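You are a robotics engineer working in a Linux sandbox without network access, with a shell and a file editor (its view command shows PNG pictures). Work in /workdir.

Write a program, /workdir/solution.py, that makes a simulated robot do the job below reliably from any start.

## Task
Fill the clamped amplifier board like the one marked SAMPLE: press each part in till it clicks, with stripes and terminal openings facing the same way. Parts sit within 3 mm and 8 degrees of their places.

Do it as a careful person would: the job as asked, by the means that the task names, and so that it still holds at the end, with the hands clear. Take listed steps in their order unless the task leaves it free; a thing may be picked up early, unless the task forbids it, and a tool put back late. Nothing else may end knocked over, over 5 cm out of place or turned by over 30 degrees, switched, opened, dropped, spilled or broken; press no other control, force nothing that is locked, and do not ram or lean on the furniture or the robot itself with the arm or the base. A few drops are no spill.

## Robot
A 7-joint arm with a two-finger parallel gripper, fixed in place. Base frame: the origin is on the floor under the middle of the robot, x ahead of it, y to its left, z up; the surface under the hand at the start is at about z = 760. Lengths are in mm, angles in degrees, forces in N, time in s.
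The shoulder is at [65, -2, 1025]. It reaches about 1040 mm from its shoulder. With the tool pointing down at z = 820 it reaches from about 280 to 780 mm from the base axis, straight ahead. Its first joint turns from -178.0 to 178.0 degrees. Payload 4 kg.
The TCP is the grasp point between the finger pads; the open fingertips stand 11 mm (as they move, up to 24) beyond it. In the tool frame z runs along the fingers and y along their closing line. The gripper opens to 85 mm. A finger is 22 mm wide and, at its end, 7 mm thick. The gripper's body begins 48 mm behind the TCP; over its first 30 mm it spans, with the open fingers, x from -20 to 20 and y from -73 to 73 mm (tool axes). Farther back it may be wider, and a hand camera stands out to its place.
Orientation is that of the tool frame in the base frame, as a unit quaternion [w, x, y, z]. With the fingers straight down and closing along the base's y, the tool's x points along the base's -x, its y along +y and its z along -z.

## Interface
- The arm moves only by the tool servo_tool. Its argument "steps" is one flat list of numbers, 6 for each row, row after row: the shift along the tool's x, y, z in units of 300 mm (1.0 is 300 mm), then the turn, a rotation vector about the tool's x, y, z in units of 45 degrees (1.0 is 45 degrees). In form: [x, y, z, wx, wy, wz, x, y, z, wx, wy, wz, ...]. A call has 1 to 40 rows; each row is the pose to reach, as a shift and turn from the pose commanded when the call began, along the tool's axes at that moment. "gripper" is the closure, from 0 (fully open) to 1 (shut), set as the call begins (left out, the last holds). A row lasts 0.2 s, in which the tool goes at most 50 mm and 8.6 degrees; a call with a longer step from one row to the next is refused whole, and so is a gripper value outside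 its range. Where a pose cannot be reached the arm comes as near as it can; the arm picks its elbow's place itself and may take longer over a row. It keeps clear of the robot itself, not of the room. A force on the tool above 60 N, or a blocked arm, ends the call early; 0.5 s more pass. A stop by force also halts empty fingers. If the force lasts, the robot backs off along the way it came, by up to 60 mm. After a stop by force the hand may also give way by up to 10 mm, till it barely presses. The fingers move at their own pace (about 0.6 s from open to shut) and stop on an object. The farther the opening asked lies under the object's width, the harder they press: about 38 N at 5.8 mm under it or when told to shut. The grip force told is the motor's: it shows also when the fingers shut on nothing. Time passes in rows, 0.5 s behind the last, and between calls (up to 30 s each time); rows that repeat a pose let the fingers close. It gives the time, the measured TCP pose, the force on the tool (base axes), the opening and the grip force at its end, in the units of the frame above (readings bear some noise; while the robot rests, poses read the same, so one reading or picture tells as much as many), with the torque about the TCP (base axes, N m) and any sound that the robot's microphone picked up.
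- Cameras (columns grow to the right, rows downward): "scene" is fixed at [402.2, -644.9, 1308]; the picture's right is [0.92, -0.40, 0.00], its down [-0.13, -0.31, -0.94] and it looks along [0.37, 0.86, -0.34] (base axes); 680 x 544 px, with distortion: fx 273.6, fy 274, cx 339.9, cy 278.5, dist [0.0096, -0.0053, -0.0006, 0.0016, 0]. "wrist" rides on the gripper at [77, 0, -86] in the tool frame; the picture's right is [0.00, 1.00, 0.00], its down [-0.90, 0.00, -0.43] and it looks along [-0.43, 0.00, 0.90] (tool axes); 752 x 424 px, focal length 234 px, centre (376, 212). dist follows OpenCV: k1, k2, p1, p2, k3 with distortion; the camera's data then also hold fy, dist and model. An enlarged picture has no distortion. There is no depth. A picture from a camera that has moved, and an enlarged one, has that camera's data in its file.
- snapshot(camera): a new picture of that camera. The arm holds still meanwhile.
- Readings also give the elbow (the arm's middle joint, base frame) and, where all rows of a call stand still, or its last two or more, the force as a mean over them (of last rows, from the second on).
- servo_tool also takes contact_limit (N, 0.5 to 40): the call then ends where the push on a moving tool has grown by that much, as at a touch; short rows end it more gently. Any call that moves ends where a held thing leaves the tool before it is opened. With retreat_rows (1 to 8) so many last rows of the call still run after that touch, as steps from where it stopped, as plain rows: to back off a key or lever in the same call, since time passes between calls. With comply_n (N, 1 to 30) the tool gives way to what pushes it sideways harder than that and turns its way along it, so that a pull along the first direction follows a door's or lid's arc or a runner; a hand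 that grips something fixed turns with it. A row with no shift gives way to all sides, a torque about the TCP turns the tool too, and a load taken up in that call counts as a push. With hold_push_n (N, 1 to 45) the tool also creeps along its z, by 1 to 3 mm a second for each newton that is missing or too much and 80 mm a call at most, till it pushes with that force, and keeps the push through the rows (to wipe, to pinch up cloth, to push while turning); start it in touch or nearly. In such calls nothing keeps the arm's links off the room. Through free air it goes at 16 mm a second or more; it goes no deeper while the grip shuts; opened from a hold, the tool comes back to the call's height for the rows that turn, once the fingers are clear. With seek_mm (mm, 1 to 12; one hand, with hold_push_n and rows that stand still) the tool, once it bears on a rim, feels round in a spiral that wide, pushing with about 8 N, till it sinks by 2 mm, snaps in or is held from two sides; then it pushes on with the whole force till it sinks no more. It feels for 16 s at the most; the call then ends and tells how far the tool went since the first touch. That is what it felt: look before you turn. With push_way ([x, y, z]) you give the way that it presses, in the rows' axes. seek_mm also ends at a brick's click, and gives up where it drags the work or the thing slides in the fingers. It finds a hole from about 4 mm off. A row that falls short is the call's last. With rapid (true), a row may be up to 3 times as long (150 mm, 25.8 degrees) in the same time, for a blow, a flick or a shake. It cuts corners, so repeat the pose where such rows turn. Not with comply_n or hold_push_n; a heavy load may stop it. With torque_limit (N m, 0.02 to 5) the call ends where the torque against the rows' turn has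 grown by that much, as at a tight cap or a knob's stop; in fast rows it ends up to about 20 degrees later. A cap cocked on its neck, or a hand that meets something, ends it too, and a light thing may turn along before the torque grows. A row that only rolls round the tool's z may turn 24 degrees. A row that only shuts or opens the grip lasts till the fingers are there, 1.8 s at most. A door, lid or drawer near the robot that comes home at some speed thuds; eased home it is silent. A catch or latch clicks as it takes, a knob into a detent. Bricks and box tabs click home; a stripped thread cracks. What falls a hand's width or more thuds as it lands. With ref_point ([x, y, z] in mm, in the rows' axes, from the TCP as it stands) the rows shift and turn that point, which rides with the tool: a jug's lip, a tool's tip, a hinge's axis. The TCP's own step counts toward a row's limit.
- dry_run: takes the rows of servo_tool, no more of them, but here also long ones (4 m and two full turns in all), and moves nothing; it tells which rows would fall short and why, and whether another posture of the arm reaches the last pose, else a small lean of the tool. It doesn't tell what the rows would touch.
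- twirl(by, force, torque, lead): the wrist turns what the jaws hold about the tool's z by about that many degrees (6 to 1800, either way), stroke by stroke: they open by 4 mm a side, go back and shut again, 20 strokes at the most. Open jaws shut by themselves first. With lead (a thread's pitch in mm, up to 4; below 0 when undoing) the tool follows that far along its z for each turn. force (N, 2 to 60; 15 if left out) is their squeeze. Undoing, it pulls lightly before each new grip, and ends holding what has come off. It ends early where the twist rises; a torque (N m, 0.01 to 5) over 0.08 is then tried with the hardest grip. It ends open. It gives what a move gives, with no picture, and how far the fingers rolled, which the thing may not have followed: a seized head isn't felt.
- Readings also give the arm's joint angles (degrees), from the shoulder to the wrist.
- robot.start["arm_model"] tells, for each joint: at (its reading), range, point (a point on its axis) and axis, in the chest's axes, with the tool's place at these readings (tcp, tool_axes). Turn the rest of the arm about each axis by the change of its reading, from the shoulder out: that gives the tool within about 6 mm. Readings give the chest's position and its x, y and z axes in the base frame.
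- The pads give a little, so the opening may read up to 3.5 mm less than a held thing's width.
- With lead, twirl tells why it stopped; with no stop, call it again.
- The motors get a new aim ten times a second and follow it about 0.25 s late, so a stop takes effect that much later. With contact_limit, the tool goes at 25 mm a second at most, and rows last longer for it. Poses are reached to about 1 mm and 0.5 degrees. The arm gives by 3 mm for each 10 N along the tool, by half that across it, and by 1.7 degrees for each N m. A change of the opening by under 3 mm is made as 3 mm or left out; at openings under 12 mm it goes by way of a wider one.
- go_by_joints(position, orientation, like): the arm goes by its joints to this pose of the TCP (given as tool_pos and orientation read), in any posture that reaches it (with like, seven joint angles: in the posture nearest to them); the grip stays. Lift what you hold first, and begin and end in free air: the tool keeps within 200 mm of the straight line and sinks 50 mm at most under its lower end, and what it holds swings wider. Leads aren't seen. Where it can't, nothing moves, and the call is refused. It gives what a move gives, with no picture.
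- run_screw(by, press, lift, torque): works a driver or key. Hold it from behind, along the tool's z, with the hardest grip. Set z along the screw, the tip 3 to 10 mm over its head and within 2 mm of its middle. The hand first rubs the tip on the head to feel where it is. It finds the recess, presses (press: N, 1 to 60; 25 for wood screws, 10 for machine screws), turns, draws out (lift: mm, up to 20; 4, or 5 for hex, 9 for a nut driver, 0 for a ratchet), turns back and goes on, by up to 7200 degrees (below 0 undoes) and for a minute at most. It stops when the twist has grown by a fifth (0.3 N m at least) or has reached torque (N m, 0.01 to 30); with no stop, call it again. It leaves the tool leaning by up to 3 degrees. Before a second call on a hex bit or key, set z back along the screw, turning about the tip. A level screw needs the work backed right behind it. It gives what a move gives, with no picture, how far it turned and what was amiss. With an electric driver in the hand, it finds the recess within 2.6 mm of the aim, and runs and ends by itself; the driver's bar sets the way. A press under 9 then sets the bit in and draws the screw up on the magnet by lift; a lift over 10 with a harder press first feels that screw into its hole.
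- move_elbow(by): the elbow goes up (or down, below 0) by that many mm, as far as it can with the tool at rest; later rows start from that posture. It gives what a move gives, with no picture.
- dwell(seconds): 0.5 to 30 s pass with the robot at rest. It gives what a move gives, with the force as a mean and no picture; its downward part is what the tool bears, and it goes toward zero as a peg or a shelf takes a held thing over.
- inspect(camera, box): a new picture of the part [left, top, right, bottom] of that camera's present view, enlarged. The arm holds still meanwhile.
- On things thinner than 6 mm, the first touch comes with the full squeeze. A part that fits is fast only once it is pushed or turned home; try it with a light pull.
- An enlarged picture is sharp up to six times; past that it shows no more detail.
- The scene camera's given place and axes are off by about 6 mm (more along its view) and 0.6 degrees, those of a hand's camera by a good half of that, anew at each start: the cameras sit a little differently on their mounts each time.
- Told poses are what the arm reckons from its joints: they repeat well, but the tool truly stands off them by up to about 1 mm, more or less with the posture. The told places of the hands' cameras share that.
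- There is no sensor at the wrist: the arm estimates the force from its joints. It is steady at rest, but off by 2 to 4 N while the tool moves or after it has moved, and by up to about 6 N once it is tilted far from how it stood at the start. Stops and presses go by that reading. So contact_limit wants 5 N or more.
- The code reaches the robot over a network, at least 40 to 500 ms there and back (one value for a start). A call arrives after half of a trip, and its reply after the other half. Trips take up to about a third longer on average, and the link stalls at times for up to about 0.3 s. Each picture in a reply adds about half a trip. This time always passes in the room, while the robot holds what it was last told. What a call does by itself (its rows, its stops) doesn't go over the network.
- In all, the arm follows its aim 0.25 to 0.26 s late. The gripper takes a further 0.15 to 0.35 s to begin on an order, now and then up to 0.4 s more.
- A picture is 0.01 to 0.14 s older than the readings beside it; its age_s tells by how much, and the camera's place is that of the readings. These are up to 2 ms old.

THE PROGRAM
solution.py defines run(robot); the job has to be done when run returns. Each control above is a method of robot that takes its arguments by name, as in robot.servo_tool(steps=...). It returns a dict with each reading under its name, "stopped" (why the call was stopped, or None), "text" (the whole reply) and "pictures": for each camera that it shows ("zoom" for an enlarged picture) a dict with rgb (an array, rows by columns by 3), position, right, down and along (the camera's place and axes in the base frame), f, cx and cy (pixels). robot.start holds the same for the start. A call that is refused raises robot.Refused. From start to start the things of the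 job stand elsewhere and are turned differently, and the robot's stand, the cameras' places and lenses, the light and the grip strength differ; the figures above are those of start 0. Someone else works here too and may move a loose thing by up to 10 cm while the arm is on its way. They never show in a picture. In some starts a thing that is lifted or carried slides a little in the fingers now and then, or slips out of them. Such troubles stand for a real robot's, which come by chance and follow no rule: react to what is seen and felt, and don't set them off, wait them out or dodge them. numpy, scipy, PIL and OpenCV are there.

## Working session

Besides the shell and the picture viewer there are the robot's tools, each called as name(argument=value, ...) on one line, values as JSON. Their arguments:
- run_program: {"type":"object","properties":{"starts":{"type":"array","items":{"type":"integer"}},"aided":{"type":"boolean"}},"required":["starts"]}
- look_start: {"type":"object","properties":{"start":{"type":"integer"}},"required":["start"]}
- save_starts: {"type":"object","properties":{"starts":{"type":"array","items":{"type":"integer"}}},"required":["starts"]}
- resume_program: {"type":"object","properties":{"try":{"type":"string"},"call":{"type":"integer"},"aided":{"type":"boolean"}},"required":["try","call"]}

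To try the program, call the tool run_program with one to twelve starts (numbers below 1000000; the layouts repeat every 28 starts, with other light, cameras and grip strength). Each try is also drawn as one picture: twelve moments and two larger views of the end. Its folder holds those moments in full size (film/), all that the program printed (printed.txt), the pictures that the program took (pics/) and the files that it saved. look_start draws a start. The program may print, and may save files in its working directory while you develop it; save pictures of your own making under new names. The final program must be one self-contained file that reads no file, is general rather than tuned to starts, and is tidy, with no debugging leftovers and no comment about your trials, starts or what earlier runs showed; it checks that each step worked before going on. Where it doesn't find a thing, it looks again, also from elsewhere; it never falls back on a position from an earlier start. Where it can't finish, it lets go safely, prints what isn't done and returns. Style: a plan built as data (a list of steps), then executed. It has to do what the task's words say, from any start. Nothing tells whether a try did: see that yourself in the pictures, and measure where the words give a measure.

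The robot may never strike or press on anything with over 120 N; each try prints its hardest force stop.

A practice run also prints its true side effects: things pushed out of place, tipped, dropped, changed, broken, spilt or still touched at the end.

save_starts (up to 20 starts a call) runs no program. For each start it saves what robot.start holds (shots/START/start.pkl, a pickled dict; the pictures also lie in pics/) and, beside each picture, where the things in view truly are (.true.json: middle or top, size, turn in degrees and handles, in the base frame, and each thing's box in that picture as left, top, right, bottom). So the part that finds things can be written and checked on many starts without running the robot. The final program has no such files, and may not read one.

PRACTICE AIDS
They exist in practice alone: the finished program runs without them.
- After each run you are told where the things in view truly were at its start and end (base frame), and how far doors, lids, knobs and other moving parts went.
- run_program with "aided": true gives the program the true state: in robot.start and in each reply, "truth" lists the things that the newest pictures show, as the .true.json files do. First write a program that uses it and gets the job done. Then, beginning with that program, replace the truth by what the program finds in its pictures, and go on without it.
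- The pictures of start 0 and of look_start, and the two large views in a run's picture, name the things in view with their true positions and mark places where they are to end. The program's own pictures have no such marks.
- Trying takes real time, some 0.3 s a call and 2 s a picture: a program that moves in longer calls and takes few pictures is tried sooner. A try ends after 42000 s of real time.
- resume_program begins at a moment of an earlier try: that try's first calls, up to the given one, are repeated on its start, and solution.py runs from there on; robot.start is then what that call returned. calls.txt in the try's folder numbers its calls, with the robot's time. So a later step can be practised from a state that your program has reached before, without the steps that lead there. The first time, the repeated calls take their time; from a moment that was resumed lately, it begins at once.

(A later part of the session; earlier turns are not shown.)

```bash
cd /workdir && ls -la src dev && wc -l src/*
```

```text
dev:
total 224
drwxr-xr-x 2 agent agent 4096 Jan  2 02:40 .
drwxr-xr-x 8 agent agent 4096 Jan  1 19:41 ..
-rw-r--r-- 1 agent agent 2905 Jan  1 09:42 ba.py
-rwxr-xr-x 1 agent agent  142 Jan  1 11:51 build.sh
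-rw-r--r-- 1 agent agent 1881 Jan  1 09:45 calib0.py
-rw-r--r-- 1 agent agent 1332 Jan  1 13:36 ds.py
-rw-r--r-- 1 agent agent  883 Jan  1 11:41 dv.py
-rw-r--r-- 1 agent agent 1722 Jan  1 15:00 e1.py
-rw-r--r-- 1 agent agent 1972 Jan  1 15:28 e2.py
-rw-r--r-- 1 agent agent  956 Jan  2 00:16 e3.py
-rw-r--r-- 1 agent agent  389 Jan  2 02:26 ed.py
-rw-r--r-- 1 agent agent  853 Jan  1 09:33 ex1.py
-rw-r--r-- 1 agent agent  621 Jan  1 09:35 ex2.py
-rw-r--r-- 1 agent agent 3837 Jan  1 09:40 ex3.py
-rw-r--r-- 1 agent agent 4322 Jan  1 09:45 ex4.py
-rw-r--r-- 1 agent agent  995 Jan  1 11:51 ex5.py
-rw-r--r-- 1 agent agent 2032 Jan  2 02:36 feat.py
-rw-r--r-- 1 agent agent 1102 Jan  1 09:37 grip_meas.py
-rw-r--r-- 1 agent agent  757 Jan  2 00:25 hands.py
-rw-r--r-- 1 agent agent 1556 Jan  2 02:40 hb.py
-rw-r--r-- 1 agent agent 1867 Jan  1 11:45 ld.py
-rw-r--r-- 1 agent agent 1053 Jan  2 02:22 leads.py
-rw-r--r-- 1 agent agent 1402 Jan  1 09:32 lib0.py
-rw-r--r-- 1 agent agent  980 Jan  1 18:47 load.py
-rwxr-xr-x 1 agent agent  713 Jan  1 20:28 log.sh
-rwxr-xr-x 1 agent agent  142 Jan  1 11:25 mk.sh
-rwxr-xr-x 1 agent agent  278 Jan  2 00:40 mon.sh
-rw-r--r-- 1 agent agent  612 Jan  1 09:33 mont.py
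-rw-r--r-- 1 agent agent 2432 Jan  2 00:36 off.py
-rw-r--r-- 1 agent agent 1786 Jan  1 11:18 ph1.py
-rw-r--r-- 1 agent agent 1021 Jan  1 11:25 ph2.py
-rw-r--r-- 1 agent agent 1756 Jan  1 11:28 ph3.py
-rw-r--r-- 1 agent agent 1879 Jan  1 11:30 ph4.py
-rw-r--r-- 1 agent agent 1879 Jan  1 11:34 ph5.py
-rw-r--r-- 1 agent agent 2286 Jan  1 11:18 ph_common.py
-rw-r--r-- 1 agent agent  703 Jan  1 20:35 raw.py
-rw-r--r-- 1 agent agent 1061 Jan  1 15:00 res.py
-rwxr-xr-x 1 agent agent  623 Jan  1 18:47 resume.sh
-rw-r--r-- 1 agent agent 1799 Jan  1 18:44 rp.py
-rw-r--r-- 1 agent agent  772 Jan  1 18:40 shots.py
-rw-r--r-- 1 agent agent  870 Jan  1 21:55 stands.py
-rw-r--r-- 1 agent agent  689 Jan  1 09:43 t1.py
-rw-r--r-- 1 agent agent  906 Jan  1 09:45 t2.py
-rw-r--r-- 1 agent agent 1350 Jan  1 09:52 t3.py
-rw-r--r-- 1 agent agent 2664 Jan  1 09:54 t4.py
-rw-r--r-- 1 agent agent 3319 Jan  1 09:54 t5.py
-rw-r--r-- 1 agent agent 1688 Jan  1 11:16 t6.py
-rw-r--r-- 1 agent agent 1495 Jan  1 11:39 t7.py
-rw-r--r-- 1 agent agent 1157 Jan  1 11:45 t8.py
-rw-r--r-- 1 agent agent  879 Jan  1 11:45 t9.py
-rwxr-xr-x 1 agent agent  209 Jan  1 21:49 tr.sh
-rw-r--r-- 1 agent agent 8694 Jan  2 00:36 trace.py
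-rw-r--r-- 1 agent agent 1145 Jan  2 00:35 why.py

src:
total 148
drwxr-xr-x 2 agent agent  4096 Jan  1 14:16 .
drwxr-xr-x 8 agent agent  4096 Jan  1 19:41 ..
-rw-r--r-- 1 agent agent 12083 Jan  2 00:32 p1_base.py
-rw-r--r-- 1 agent agent  9546 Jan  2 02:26 p2_camera.py
-rw-r--r-- 1 agent agent 15167 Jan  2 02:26 p3_shapes.py
-rw-r--r-- 1 agent agent  2423 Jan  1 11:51 p3b_hand.py
-rw-r--r-- 1 agent agent  9454 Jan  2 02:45 p4_fit.py
-rw-r--r-- 1 agent agent 11498 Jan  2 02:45 p5_bench.py
-rw-r--r-- 1 agent agent 10106 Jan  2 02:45 p5b_setup.py
-rw-r--r-- 1 agent agent  9174 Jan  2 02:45 p6_eyes.py
-rw-r--r-- 1 agent agent 17196 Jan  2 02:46 p7_plan.py
-rw-r--r-- 1 agent agent 24942 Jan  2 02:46 p8_job.py
   293 src/p1_base.py
   193 src/p2_camera.py
   295 src/p3_shapes.py
    57 src/p3b_hand.py
   173 src/p4_fit.py
   223 src/p5_bench.py
   193 src/p5b_setup.py
   161 src/p6_eyes.py
   290 src/p7_plan.py
   519 src/p8_job.py
  2397 total
```

```bash
cd /workdir && cat src/p5_bench.py && cat /tmp/c.py
```

```text
# ---------------------------------------------------------------- the bench and the parts on it

BOARD_LEVEL, FOAM_LEVEL, PLATE_LEVEL = 21.6, 14.0, 5.0
BOARD_SIZE, FOAM_SIZE = (210.0, 140.0), (236.0, 173.0)
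SURE, LIKELY = 0.62, 0.3


class Relief:
    """Heights of things on a 1 mm grid that lies along the board's axes."""

    CORNER, SIZE = np.array([-480, -400]), np.array([1240, 860])

    def __init__(self, frame, heights):
        self.frame, self.heights = frame, np.full(self.SIZE[::-1], heights, np.float32)

    def copy(self):
        return Relief(self.frame, self.heights)

    def cells(self, points):
        flat = (points[..., :2] - self.frame.p[:2]) @ self.frame.R[:2, :2] - self.CORNER
        return np.clip(np.round(flat).astype(int), 0, self.SIZE - 1)

    def at(self, points):
        cells = self.cells(points)
        return self.heights[cells[..., 1], cells[..., 0]]

    def add_block(self, block):
        cover = np.zeros(self.heights.shape, np.uint8)
        cv2.fillConvexPoly(cover, cv2.convexHull(self.cells(block.corners()).astype(np.int32)), 1)
        np.maximum(self.heights, block.top(), out=self.heights, where=cover > 0)

    def add_points(self, points):
        for shift in rectangle(0.8, 0.8):
            cells = self.cells(points + shift)
            np.maximum.at(self.heights, (cells[:, 1], cells[:, 0]), points[:, 2])

    def add_part(self, part):
        self.add_points(part.pose @ part.kind.points)

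    def grown(self, radius):
        """With all things wider by that many mm, or narrower."""
        return Relief(self.frame, (cv2.dilate if radius > 0 else cv2.erode)(self.heights, disc(abs(radius))))


class Part:
    """A part as last seen; `origin` tells who put it there: None, or the name of the move."""

    def __init__(self, kind, pose, score=1.0, origin=None):
        self.kind, self.score, self.origin = kind, score, origin
        self.put(pose)

    def put(self, pose):
        self.pose, self.centre, self.box = pose, pose @ self.kind.middle, Box(pose, self.kind.low, self.kind.high)
        self.upright = pose.R[2, 2] > 0.9

    @property
    def blind(self):
        """Whether nothing tells which way its pins stand."""
        return self.kind is CHOKE and self.upright and self.origin != "stand"

    def overlaps(self, other):
        return min(self.box.distance(other.centre), other.box.distance(self.centre)) < 1.5


class Bench:
    """What is known of the furniture round the board."""

    def __init__(self, board, foam, edge):
        self.board, self.table = board, board.p[2] - BOARD_LEVEL
        self.base = board.at_height(self.table)
        self.foam = foam.at_height(self.table + FOAM_LEVEL)
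        self.edge = edge
        half = np.array(FOAM_SIZE) / 2
        self.blocks = [Box(self.base, [-700, edge, -30], [900, 600, 0], "table"),
                       Box(self.foam, [*-half, -FOAM_LEVEL], [*half, 0], "foam"),
                       Box(self.base, [-118, -95, 0], [118, 73, PLATE_LEVEL], "dark"),
                       Box(self.base, [-113, -50, 0], [113, 50, BOARD_LEVEL - 0.3], "dark"),
                       Box(self.base, [-100, -65, 0], [100, 65, BOARD_LEVEL - 0.3], "dark"),
                       Box(board, [-105, -70, -1.6], [105, 70, 0], "red")]
        self.relief = Relief(board, self.table)
        for block in self.blocks[1:]:
            self.relief.add_block(block)
        self.support = self.relief.grown(-2)
        self.pots = [Box(board @ Pose([x, y, 0]), [-r, -r, 0], [r, r, top], "metal")
                     for x, y in ((56, -40), (88, -40)) for r, top in ((7, 9), (3, 20.5))]

    def on_foam(self, point, rim=0):
        return (np.abs((self.foam.inv() @ point)[:2]) < np.divide(FOAM_SIZE, 2) + rim).all()

    def on_board(self, point):
        return (np.abs((self.board.inv() @ point)[:2]) < np.divide(BOARD_SIZE, 2)).all()

    def may_hold(self, part):
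        """Whether the part's pins may be wedged in the foam."""
        pinned = part.kind.pin > 0 and part.pose.R[2, 2] > 0.6 and not part.origin
        return bool(pinned) and any(self.on_foam(tip, 3) for tip in part.pose @ part.kind.tips)

    def drop(self, kind, R, centres):
        """Origins of a part that is let down onto the furniture with these axes over these points."""
        hull = (kind.cloud - kind.middle) @ np.swapaxes(R, 1, 2) + centres[:, None]
        ground = self.support.at(hull)
        gaps, sunk = ground - hull[..., 2], (R[:, 2, 2] > 0.9) & (ground.max(1) > self.table + 10)
        gaps[:, kind.cloud[:, 2] < 0] -= 99 * sunk[:, None]
        return centres + gaps.max(1)[:, None] * Z - R @ kind.middle

    def spots(self, kind, views, low, high):
        """Places between two corners of the board's frame where the part's main paint shows, best first."""
        points = self.base @ (np.stack(np.meshgrid(*map(np.arange, low, high, (2, 2))), -1) @ np.eye(2, 3))
        points[..., 2] = self.support.at(points) + kind.depth * 0.65
        votes = count = 0
        for view in views:
            shown = view.shows(points)
            votes += shown * sample(view.patches(kind.paint, 0.25 * kind.depth), view.project(points))
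            count += shown
        votes = votes / (count + 0.5)
        votes -= 0.8 * blur(votes, 0.3 * kind.width) * (kind is HEAT_SINK)
        peaks = (votes == ndimage.maximum_filter(votes, int(kind.depth / 2) | 3)) & (votes > 0.08)
        return points[peaks][np.argsort(-votes[peaks])][:30]

    def guesses(self, kind, spot, views):
        """Scores, axes and origins of the likeliest ways in which the part may rest near a spot."""
        rests = kind.rests()
        if self.support.at(spot + circle(kind.width / 2, 8)).max() < self.table + 10 and kind.pin:
            rests = rests[rests[:, 2, 2] < 0.9]
        R = (about(Z, np.arange(0, 360, 20))[:, None] @ rests).reshape(-1, 3, 3)
        shifts = np.vstack([circle(0.2 * kind.width, 4), np.zeros(3)])
        R, centres = R.repeat(len(shifts), 0), np.tile(spot + shifts, (len(R), 1))
        p = self.drop(kind, R, centres)
        scores = rate(kind.rough, R, p, views)[0]
        chosen = []
        for index in np.argsort(-scores)[:150]:
            if all(np.trace(R[index].T @ R[other]) < 2.2 for other in chosen) and len(chosen) < 6:
                chosen.append(index)
        return scores[chosen], R[chosen], p[chosen]

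    def climb(self, kind, R, p, views, count=60):
        """Improves several poses at once by random steps; returns the best part."""
        rng = np.random.default_rng(0)
        for size in (1.0, 0.8, 0.6, 0.45, 0.3, 0.2):
            noise = rng.normal(size=(len(R), count, 6)) * size
            noise[:, :count // 2, 2:4] = noise[:, 0] = 0
            leaning = rot((noise[..., 2:5] * [16, 16, 12]).reshape(-1, 3))
            rolled = about(Z, noise[..., 5].ravel() * 25 * kind.round)
            axes = leaning @ R.repeat(count, 0) @ rolled
            centres = (p + R @ kind.middle).repeat(count, 0) + noise[..., :2].reshape(-1, 2) @ np.eye(2, 3) * 3
            origins = self.drop(kind, axes, centres)
            scores = rate(kind.rough, axes, origins, views, size < 0.5)[0].reshape(len(R), count)
            best = scores.argmax(1) + count * np.arange(len(R))
            best = best[np.argsort(-scores.max(1))][:6 if size > 0.7 else 3]
            R, p = axes[best], origins[best]
        return self.polish(kind, [Pose(*pair) for pair in zip(p, R)], views)

    def settled(self, kind, pose):
        """The nearest pose in which the part rests flat."""
        R = kind.squared(pose.R, Z)
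        return Pose(self.drop(kind, R[None], (pose @ kind.middle)[None])[0], R)

    def polish(self, kind, poses, views, loose=False):
        """Fits the poses and their look-alikes to the edges; returns the best as a part.

        On level ground a part rests flat, unless it stands and is not known to be loose.
        """
        def crooked(pose):
            flat = self.settled(kind, pose)
            askew = angle_between(pose, flat) + abs(pose.p[2] - flat.p[2])
            level = np.ptp(self.relief.at(pose @ kind.hull)) < 1 and askew < 16 and (loose or pose.R[2, 2] < 0.9)
            return ramp(askew, 0.5, 2) * (0.4 if level else 0.06)

        def best(options, doubt):
            R, p = np.array([pose.R for pose in options]), np.array([pose.p for pose in options])
            evidence, match = rate(kind.fine, R, p, views, True)
            afloat = np.abs(self.drop(kind, R, p + R @ kind.middle) - p)[:, 2] - 0.6 * kind.pin * (R[:, 2, 2] > 0.9)
            doubt = doubt + 0.3 * ramp(afloat, 2, 5) + 0.04 * (R[:, 2, 2] < -0.7)
            index = (evidence - doubt * np.abs(evidence)).argmax()
            return options[index], match[index] - doubt[index]

        def fitted(starts):
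            options = list(starts)
            for pose in starts:
                flat = self.settled(kind, pose)
                slack = (3, 3, 0.1, 15 if kind.round and abs(flat.R[2, 2]) < 0.5 else 0.01, 0.01, 15)
                options += [refine(kind.fine, pose, views, pivot=kind.middle)[0],
                            refine(kind.fine, flat, views, slack, about(Z, heading(flat.R[:, 2])), kind.middle)[0]]
            return best(options, np.array([crooked(pose) for pose in options]))
        pose, _ = fitted(poses)
        twin, _ = best([pose @ twin for twin in kind.twins], 0.0)
        pose, score = fitted([twin])
        return Part(kind, pose, score - self.doubt(kind, pose, views))

    def doubt(self, kind, pose, views):
        """What speaks against a find: it is too large, is a piece of something else, or stands where pins cannot."""
        def apart(gap):
            return self.relief.at(pose @ kind.middle + circle(kind.width / 2 + gap, 24)).max() < self.table + 1
        on_pins = kind.pin > 0 and pose.R[2, 2] > 0.85 and apart(5)
        return 0.25 * oversize(kind, pose, views) + 0.3 * (apart(25) and enclosed(kind, pose, views)) + 0.5 * on_pins

    def find(self, wanted, views, low, high, known=()):
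        """All that looks like one of the wanted kinds between two corners of the board's frame, best first."""
        found = []
        for kind in (kind for kind in KINDS if kind in wanted):
            leads, mine, count = [], [], wanted.count(kind)
            for spot in self.spots(kind, views, low, high):
                near = nearest(views, spot)
                if len(near) > 1 and all(part.box.distance(spot) > 1 for part in [*known, *found] if part.score > SURE):
                    leads.append((near, *self.guesses(kind, spot, near)))
            leads.sort(key=lambda lead: -lead[1][0])
            for near, scores, R, p in leads:
                sure = [part for part in mine if part.score > SURE]
                if len(sure) >= count and scores[0] < 0.85 * leads[count - 1][1][0]:
                    break
                if not any(map(Part(kind, Pose(p[0], R[0])).overlaps, sure)):
                    part = self.climb(kind, R, p, near)
                    if not any(part.overlaps(other) and other.score > part.score for other in mine):
                        mine = [other for other in mine if not part.overlaps(other)] + [part]
            found += mine
        return sorted((part for part in found if part.score > LIKELY), key=lambda part: -part.score)


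def nearest(views, spot):
    """The pictures that show a spot largest."""
    return sorted((view for view in views if view.shows(spot, 15)), key=lambda view: -view.scale(spot))[:5]
exec(open('/workdir/dev/rp.py').read())
np.set_printoptions(suppress=True,precision=2,linewidth=200)
for n,s,c,m,k in [(28,1,78,2,KNOB),(28,1,62,3,KNOB),(28,4,1003,2,KNOB),(28,1,1017,2,GREEN_CAN),(28,1,310,3,HEAT_SINK),(28,1,66,2,KNOB),(25,0,767,2,KNOB),(25,0,786,2,KNOB),(25,22,58,2,KNOB),(26,24,705,2,KNOB),(28,2,763,2,KNOB),(26,19,64,2,KNOB)]:
    r=Run(n,s); V=r.before(c,m); b=r.bench(c); t=V[-1].target
    p=b.climb(k,*b.guesses(k,t,V)[1:],V); print(n,s,c,k.name,b.foam.inv()@p.centre,round(angle(p.pose.R[:,2],Z)),round(p.score,2),round(b.doubt(k,p.pose,V),2))
```

```bash
cd /workdir && cat src/p4_fit.py src/p5b_setup.py
```

```text
# ---------------------------------------------------------------- fitting shapes to pictures


def edge_sight(edges, facing):
    """Which edge samples show, and which lie on the outline; facing gives cosines with the way to the camera."""
    first, second = facing(edges[:, 6:9]), facing(edges[:, 9:12])
    outline = first * second < 0
    shown = np.where(edges[:, 12] == OUTLINE, outline, np.maximum(first, second) > 0.12 * ~outline)
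    return shown & (facing(edges[:, 14:17]) > edges[:, 17]), outline


def edge_offsets(view, edges, pose, reach):
    """Finds the picture's edges near a shape's own: points, picture normals, offsets in mm and weights."""
    way = unit(pose.inv() @ view.pose.p - edges[:, :3])
    shown, outline = edge_sight(edges, lambda columns: (way * columns).sum(1))
    points = pose @ edges[:, :3]
    uv = view.project(points)
    along = view.project(points + edges[:, 3:6] @ pose.R.T) - uv
    scale = view.scale(pose.p)
    shown &= view.inside(uv, reach * scale + 3) & ~view.hidden(points) & (np.hypot(*along.T) > 0.25 * scale)
    points, uv, along = points[shown], uv[shown], unit(along[shown])
    normal = along[:, ::-1] * [1, -1]
    step = max(0.5, reach * scale / 10)
    offsets = np.arange(-12, 13) * step
    spots = uv[:, None] + offsets[:, None] * normal[:, None]
    profile = sum(sample(view.tone, spots + side * along[:, None]) for side in (-0.3 * scale, 0, 0.3 * scale)) / 3
    gap = max(1, int(round(1.0 / step)))
    slope = np.zeros(profile.shape[:2])
    slope[:, gap:-gap] = np.linalg.norm(profile[:, 2 * gap:] - profile[:, :-2 * gap], axis=-1)
    peak = (slope > np.roll(slope, 1, 1)) & (slope >= np.roll(slope, -1, 1))
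    peak[:, :gap + 1] = peak[:, -gap - 1:] = False
    worth = peak * slope / (slope + 0.15) * np.exp(-(offsets / scale / reach) ** 2)
    best = worth.argmax(1).clip(1, len(offsets) - 2)
    before, here, after = (slope[np.arange(len(best)), best + k] for k in (-1, 0, 1))
    found = offsets[best] + step * (0.5 * (before - after) / np.minimum(before - 2 * here + after, -1e-6)).clip(-1, 1)
    weight = edges[shown, 13] * np.where(outline[shown], 1.0, 0.6)
    return points, normal, found / scale, weight, (worth.max(1) > 0) * here ** 2 / (here ** 2 + 0.07 ** 2)


def refine(shape, pose, views, slack=(3, 3, 3, 15, 15, 15), axes=np.eye(3), pivot=Z * 0, reaches=(1.5, 1, 0.7, 0.5, 0.5)):
    """Pulls a shape onto the edges in the pictures; slack is the doubt in its shifts and turns along the axes.

    Returns the pose and the share of its edges that were found.
    """
    start, stiffness, share = pose, np.kron(np.eye(2), axes.T) / np.array(slack, float)[:, None], 0.0
    for reach in reaches:
        centre = pose @ pivot
        rows = [stiffness]
        sides = [stiffness @ np.r_[start @ pivot - centre, rotvec(start.R @ pose.R.T)]]
        found = total = 1e-6
        for view in views:
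            points, normal, offset, weight, strength = edge_offsets(view, shape.edges, pose, reach)
            base = view.project(points)
            slopes = np.stack([((view.project(points + 0.1 * axis) - base) * normal).sum(1) for axis in np.eye(3)], 1)
            slopes /= 0.1 * view.scale(pose.p)
            trust = strength / (1 + (offset / (0.4 * reach)) ** 2)
            root = np.sqrt(weight * trust / 4) / (0.4 * reach)
            rows.append(root[:, None] * np.hstack([slopes, np.radians(np.cross(points - centre, slopes))]))
            sides.append(root * offset)
            found += (weight * strength * np.exp(-(offset / 0.6) ** 2)).sum()
            total += weight.sum()
        step = np.linalg.lstsq(np.vstack(rows), np.concatenate(sides), rcond=None)[0]
        pose, share = Pose(centre, pose.R).nudged(step) @ Pose(-pivot), found / total * (total > 1)
    return pose, share


def align(views, part):
    """Shifts each camera by the little that makes its picture agree with the others about the part."""
    for view in views:
        sight = rot(shortest_turn(Z, view.pose.p - part.centre))
        pose = refine(part.kind.fine, part.pose, [view], (0.7, 0.7, 0.01, 0.01, 0.01, 0.01), sight)[0]
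        view.pose = view.pose.shifted(part.pose.p - pose.p)


def rate(shape, R, p, views, narrow=False):
    """How well a shape explains the pictures in each of many poses.

    Returns the evidence, for comparing these poses, and the match, which is near 1 for a true find.
    """
    skin, edges = shape.skin, shape.edges
    R, paint = R.astype(np.float32), skin[:, 7].astype(int)
    sums = np.zeros((6, len(R)))
    for view in views:
        axes = view.pose.R.T.astype(np.float32) @ R
        origin = ((p - view.pose.p) @ view.pose.R).astype(np.float32)
        way = -unit(((origin + axes @ skin[:, :3].mean(0))[:, None] @ axes)[:, 0])

        def pixels(pose, point):
            x, y, z = ((axes[:, k] @ point.T + origin[:, k, None])[pose] for k in range(3))
            x, y = x / z, y / z
            u, v = (x * view.f + view.centre[0]).astype(int), (y * view.f + view.centre[1]).astype(int)
            within = (u >= 0) & (u < view.size[0]) & (v >= 0) & (v < view.size[1])
            index = (v * view.size[0] + u) * within
            return x, y, index, within & (view.depth.ravel()[index] > z - 2.5)

        facing = way @ skin[:, 3:6].T
        which = np.nonzero(facing > 0.15)
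        _, _, index, shown = pixels(which, skin[:, :3])
        weight = facing[which] * skin[which[1], 6]
        value = 0.01 * view.paints.reshape(-1, len(PAINTS))[index, paint[which[1]]]
        sums[:3] += [np.bincount(which[0], weight * term, len(R)) for term in (shown * value, shown, 1)]

        which = np.nonzero(edge_sight(edges, lambda columns: way @ columns.T)[0])
        x, y, index, shown = pixels(which, edges[:, :3])
        along_x, along_y, along_z = ((axes[:, k] @ edges[:, 3:6].T)[which] for k in range(3))
        du, dv = along_x - x * along_z, along_y - y * along_z
        length = np.hypot(du, dv) + 1e-6
        cos, sin = view.edges[int(narrow)].reshape(-1, 2)[index].T
        value = np.maximum(((dv * dv - du * du) * cos - 2 * du * dv * sin) / length ** 2, -0.2)
        weight = edges[which[1], 13] * np.minimum(length, 1)
        sums[3:] += [np.bincount(which[0], weight * term, len(R)) for term in (shown * value, shown, 1)]
    painted, seen_area, area, lined, seen_length, length = sums + 1e-6
    evidence = (painted * 0.15 + lined - 0.25 * seen_length) / len(views)
    return evidence, 0.4 * painted / (0.75 * seen_area + 0.25 * area) + 0.8 * lined / (0.75 * seen_length + 0.25 * length)


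def judge(kind, poses, views):
    """Evidence and match for each of a few poses of a part."""
    return rate(kind.fine, np.array([pose.R for pose in poses]), np.array([pose.p for pose in poses]), views, True)


def silhouette(kind, pose, view):
    inside = np.zeros(view.size[::-1], np.uint8)
    cv2.fillConvexPoly(inside, cv2.convexHull(view.project(pose @ kind.body).clip(-9999, 9999).astype(np.int32)), 1)
    return inside > 0


def oversize(kind, pose, views):
    """From 0 to 1: how sure it is that the coloured patch at this pose is too large for such parts."""
    if kind.paint not in HUES:
        return 0.0
    ratios = []
    for view in views:
        inside = silhouette(kind, pose, view)
        labels = cv2.connectedComponents((view.paints[..., PAINTS.index(kind.paint)] > 50).astype(np.uint8))[1]
        ratios.append((np.isin(labels, labels[inside]) & (labels > 0)).sum() / (inside.sum() + 1))
    return ramp(np.median(ratios) / (1 if kind in FUSES else 2), 1.2, 1.7)


def enclosed(kind, pose, views):
    """From 0 to 1: how sure it is that this is a piece of some larger thing, as no bare table shows round it."""
    shares = []
    for view in views:
        gap = cv2.distanceTransform((~silhouette(kind, pose, view)).astype(np.uint8), cv2.DIST_L2, 3) / view.scale(pose.p)
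        band = (gap > 2) & (gap < 8) & ~view.backdrop("hand")
        shares.append((band & (view.bare | ~view.backdrop("table"))).sum() / (band.sum() + 1))
    return ramp(np.median(shares), 0.42, 0.15)


def fit_in_hand(kind, hold, view):
    """How a part sits between the fingers, given how it was taken: it may have slid up or down, or swivelled.

    One picture does not tell how far off the part is, so that is left as it was. A can's stripe tells if it has spun.
    """
    side, centre = view.tool.R[:, 1], view.tool @ hold @ kind.middle
    sight = unit(view.pose.p - centre)
    axes = np.column_stack([unit(np.cross(side, sight)), side, unit(sight - side * (sight @ side))])

    def spun(pose):
        spins = range(-39, 40, 3) if kind.style == "can" and sight @ pose.R[:, 0] > 0 else (0,)
        options = [pose @ Pose(R=about(Z, spin)) for spin in spins]
        return options[judge(kind, options, [view])[0].argmax()]
    taken = spun(view.tool @ hold)
    slide, turn = np.reshape(np.meshgrid(np.arange(-9, 9.1, 0.75), range(-30, 31, 3)), (2, -1))
    R = about(side, turn) @ taken.R
    p = centre + np.outer(slide, Z) - R @ kind.middle
    best = (rate(kind.fine, R, p, [view], True)[0] - 0.7 * np.abs(turn)).argmax()
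    kept, slid = (spun(refine(kind.fine, pose, [view], (0.5, 0.1, 0.01, 0.01, swivel, 0.01), axes, kind.middle)[0])
                  for pose, swivel in ((taken, 0.2), (Pose(p[best], R[best]), 1.0)))
    evidence, match = np.diff(judge(kind, [kept, slid], [view]))[:, 0]
    return view.tool.inv() @ (slid if evidence > 20 and match > 0.11 else kept)


# ---------------------------------------------------------------- finding the furniture

TABLE_GUESS = 760.0


def outline(width, depth):
    shape = Shape(4.0)
    shape.mark(rectangle(width, depth), Z)
    return shape.finish()


def white_balance(view):
    """Gains that make the bright, pale table neutral."""
    colours = blur(view.raw.astype(np.float32), 2).reshape(-1, 3)
    pale = colours[(colours.min(1) > 0.8 * colours.max(1)) & (colours.max(1) < 245)]
    table = np.median(pale[pale[:, 1] >= np.percentile(pale[:, 1], 70)], 0)
    return table[1] / table


def slabs(view, colour, z, size):
    """Poses of the level slabs of about that size whose colour shows in the picture, x along their length."""
    grid = Pose([-1100, -1100, z]) @ (2.0 * np.indices((1100, 1100)).T @ np.eye(2, 3))
    ahead = (grid - view.pose.p) @ view.pose.R[:, 2] > 10
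    mask = colour(sample(blur(view.rgb, 0.7), view.project(grid))) & ahead
    mask = morph(morph(mask, cv2.MORPH_CLOSE, 6), cv2.MORPH_OPEN, 3)
    found = []
    for contour in cv2.findContours(mask.astype(np.uint8), cv2.RETR_EXTERNAL, cv2.CHAIN_APPROX_NONE)[0]:
        middle, sides, turn = cv2.minAreaRect(contour)
        if np.abs(2 * np.sort(sides)[::-1] / size - 1).max() < 0.2 and cv2.contourArea(contour) > 0.5 * np.prod(sides):
            found.append(Pose([*(2 * np.array(middle) - 1100), z], about(Z, turn + 90 * (sides[0] < sides[1]))))
    return found


def facing_along(pose, way):
    """The slab's pose, turned half round if its x points against that way."""
    return pose if pose.R[:, 0] @ way > 0 else pose @ Pose(R=about(Z, 180))


def match_holes(view, board, darkness):
    """Pixels of the board's holes in a picture, and the holes' numbers."""
    scale, red = view.scale(board.p), view.rgb[..., 0]
    around = cv2.morphologyEx(red, cv2.MORPH_CLOSE, np.ones((int(5 * scale) | 1,) * 2))
    _, _, stats, centres = cv2.connectedComponentsWithStats((red < darkness * around).astype(np.uint8))
    area = stats[:, 4] / scale ** 2
    pixels = centres[(area > 3) & (area < 30) & (stats[:, 4] > 0.4 * stats[:, 2] * stats[:, 3])
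                     & view.inside(centres, 4 * scale)] + 0.5
    spots = board.inv() @ view.ground(pixels, board.p[2])
    pairs = np.zeros(0, int)
    for turn, stretch in product(np.arange(-5, 6), (0.97, 1, 1.03)):
        shifts = (HOLES - stretch * (spots @ about(Z, turn))[:, None]).reshape(-1, 3)
        near = np.flatnonzero(np.abs(shifts).max(1) < 30)
        if len(near):
            group = max(cKDTree(shifts[near]).query_ball_point(shifts[near], 1.5), key=len)
            pairs = max(pairs, near[group], key=len)
    spot, hole = np.divmod(pairs, len(HOLES))
    return pixels[spot], hole


def calibrate(views, board):
    """How the camera really sits on its mount, and the board's pose, from pictures of the board's holes."""
    matches = [max(((view, *match_holes(view, board, darkness)) for darkness in (0.5, 0.6, 0.7)), key=lambda match: len(match[2]))
               for view in views]
    matches = [match for match in matches if len(match[2]) >= 12]
    if len(matches) < 4:
        raise Trouble("the board's holes are not to be seen")

    def poses(x):
        return Pose().nudged(x[:6]), board.nudged(np.r_[x[6:9], 0, 0, x[9]])

    def misfit(x):
        correction, placed = poses(x)
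        terms = [x[:6] / [4, 4, 4, 0.5, 0.5, 0.5]]
        for (view, pixels, holes), slip in zip(matches, x[10:].reshape(-1, 6)):
            seen = view.project(placed @ HOLES[holes], view.tool.nudged(slip) @ MOUNT @ correction)
            terms += [(seen - pixels).ravel() / view.scale(placed.p) / 0.15, slip / [0.3, 0.3, 0.3, 0.05, 0.05, 0.05]]
        return np.concatenate(terms)
    return poses(least_squares(misfit, np.zeros(10 + 6 * len(matches)), loss="soft_l1").x)


def table_edge(board, views):
    """Where the table ends in front, as y in the board's frame."""
    ys = np.arange(-115, -260, -1.0)
    points = board @ np.stack(np.broadcast_arrays(np.arange(150, 400, 5.0), ys[:, None], -BOARD_LEVEL), -1)
    light = np.max([sample(view.rgb[..., 1], view.project(points)) * view.shows(points) for view in views], 0)
    light = np.median(light, axis=1)
    return ys[np.argmax(np.r_[light[:-1] < 0.6 * np.percentile(light[:25], 70), True])]


def find_slots(view, foam):
    """The open slots in the foam, as their middles and lengths."""
    step = 0.25
    xs, ys = (np.arange(6 - size / 2, size / 2 - 6, step) for size in FOAM_SIZE)
    points = foam @ np.stack(np.broadcast_arrays(xs, ys[:, None], 0), -1)
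    top = sample(view.rgb, view.project(points))
    red, clear = top[..., 0], view.shows(points, 4)
    around = cv2.morphologyEx(red, cv2.MORPH_CLOSE, np.ones((29, 1)))
    _, _, stats, centres = cv2.connectedComponentsWithStats(((red < 0.68 * around) & clear).astype(np.uint8))
    slots = []
    for (left, upper, length, width, area), centre in zip(stats[1:], centres[1:]):
        window = np.s_[max(upper - 10, 0):upper + width + 10, max(left - 10, 0):left + length + 10]
        rim = np.ones(red[window].shape, bool)
        rim[5:-5, 5:-5] = False
        if 7 < length * step < 32 and 2 < area / length * step < 4.2 and width * step < 5 \
                and (pink(top[window]) & clear[window])[rim].mean() > 0.93:
            slots.append((foam @ [xs[0] + centre[0] * step, ys[0] + centre[1] * step, 0], length * step))
    return slots


def find_strays(view, foam, parts):
    """Points that cover whatever lies on the foam apart from these parts."""
    things = morph(view.backdrop("foam") & ~pink(blur(view.rgb, 1)), cv2.MORPH_OPEN, 2.4 * view.zoom)
    labels = cv2.connectedComponents(things.astype(np.uint8))[1]
    taken = morph(view.backdrop("hand"), cv2.MORPH_DILATE, 3)
    for part in parts:
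        taken |= silhouette(part.kind, part.pose, view)
    strays = things & ~np.isin(labels, labels[taken])
    return view.ground(np.argwhere(strays)[:, ::-1] + 0.5, foam.p[2] + 8) + 16 * Z


def foam_came_along(before, after, point):
    """Whether the foam's slots and mottling round a point kept their place in the picture while the hand rose."""
    points = point + (0.7 * np.indices((140, 140)).reshape(2, -1).T - 49) @ np.eye(2, 3)
    then, now = before.project(points), after.project(points)

    def detail(view, uv):
        green = np.log(view.rgb[..., 1] + 12)
        foam = morph(pink(blur(view.rgb, 2)), cv2.MORPH_CLOSE, 2.5 * view.zoom) & ~view.backdrop("hand")
        foam = morph(foam, cv2.MORPH_ERODE, 8).astype(np.float32)
        wide = blur(green * foam, 2 * view.zoom) / (blur(foam, 2 * view.zoom) + 1e-3)
        return sample((blur(green, 0.5 * view.zoom) - wide).clip(-0.1, 0.1) * foam, uv)
    first = unit(detail(before, then))
    return first @ unit(detail(after, then)) > max(first @ unit(detail(after, now)), 0.2)


def locate_sample(views, rough):
    """The sample's pose, from where its relays and film capacitors show and from its outline."""
    marks = [(place.at, kind) for place in PLACES for kind in place.kinds if kind in (RELAY, FILM)]
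    turns = np.add.outer((0, 180), np.arange(-8, 9, 2)).ravel()
    shifts = (np.indices((41, 41)).reshape(2, -1).T * 2.0 - 40) @ np.eye(2, 3)
    votes = 0
    for view, (at, kind) in product(views, marks):
        points = rough @ (shifts[:, None] + about(Z, turns) @ (at.p + kind.height * Z))
        votes = votes + sample(view.patches(kind.paint, 4), view.project(points))
    shift, turn = np.unravel_index(votes.argmax(), votes.shape)
    pose, rim = rough @ Pose(shifts[shift], about(Z, turns[turn])), outline(*BOARD_SIZE)
    options = [refine(rim, pose.shifted(aside), views, (5, 5, 0.01, 0.01, 0.01, 3), reaches=(5, 3, 1.5, 1))[0]
               for aside in (0, *circle(6, 8))]
    return max(options, key=lambda option: sum(judge(kind, [option @ at], views)[0][0] for at, kind in marks))


def read_place(views, frame, place):
    """Evidence, match, kind and seat for each way in which a place of a board may be filled, likeliest first."""
    options = []
    for kind, turn in product(place.kinds, (0, 180) if place.kinds[0].keyed else (0,)):
        seat = place.at @ Pose(R=about(Z, turn))
        pose = refine(kind.fine, frame @ seat, views, (1.5, 1.5, 1, 0.01, 0.01, 0.01))[0]
        evidence, match = judge(kind, [pose], views)
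        options.append((evidence[0], match[0], kind, seat))
    return sorted(options, key=lambda option: -option[0])


def clutter_relief(bench, views, parts, before):
    """All space behind and beside the foam that neither these pictures nor earlier ones show to be empty.

    The things that lie about near the work are low; the tall ones stand farther back.
    """
    step, ceiling = 3, 150
    xs, ys = np.arange(-330, 700, step), np.arange(bench.edge + 8, 400, step)
    grid = bench.base @ np.stack(np.broadcast_arrays(xs, ys[:, None], 0.0), -1)
    beyond = bench.foam.inv() @ grid - [*np.divide(FOAM_SIZE, 2), 0]
    solid = (beyond[..., :2].max(-1) > 6) & ((ys[:, None] > 80) | (xs > 150))
    for part in parts:
        solid &= part.box.distance(grid * [1, 1, 0] + part.centre * Z) > 5
    heights = np.zeros(solid.shape, np.float32)
    masks = [view.bare & ~view.backdrop("hand") for view in views]
    for z in range(2, ceiling, 5):
        points, votes = grid[solid] + z * Z, 0
        for view, mask in zip(views, masks):
            uv = view.project(points)
            u, v = np.clip(uv, 0, view.size - 1).astype(int).T
            votes += view.inside(uv) & mask[v, u]
        solid[solid] = votes < (2 if z < 40 else 1)
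        heights[solid] = z + 4
    heights = ndimage.grey_opening(heights, 2)
    heights[heights > ceiling - 5] = 260
    back = ys[:, None] + 110 * (np.abs(xs - 385) > 255)
    heights = np.minimum(heights, np.interp(back, (200, 290, 320), (60, 100, 260)))
    relief = Relief(bench.board, bench.table)
    relief.add_points(grid.reshape(-1, 3) + heights.reshape(-1, 1) * Z)
    relief.heights = cv2.dilate(relief.heights, np.ones((step, step)))
    return Relief(bench.board, np.minimum(relief.heights, before.heights)) if before else relief
```

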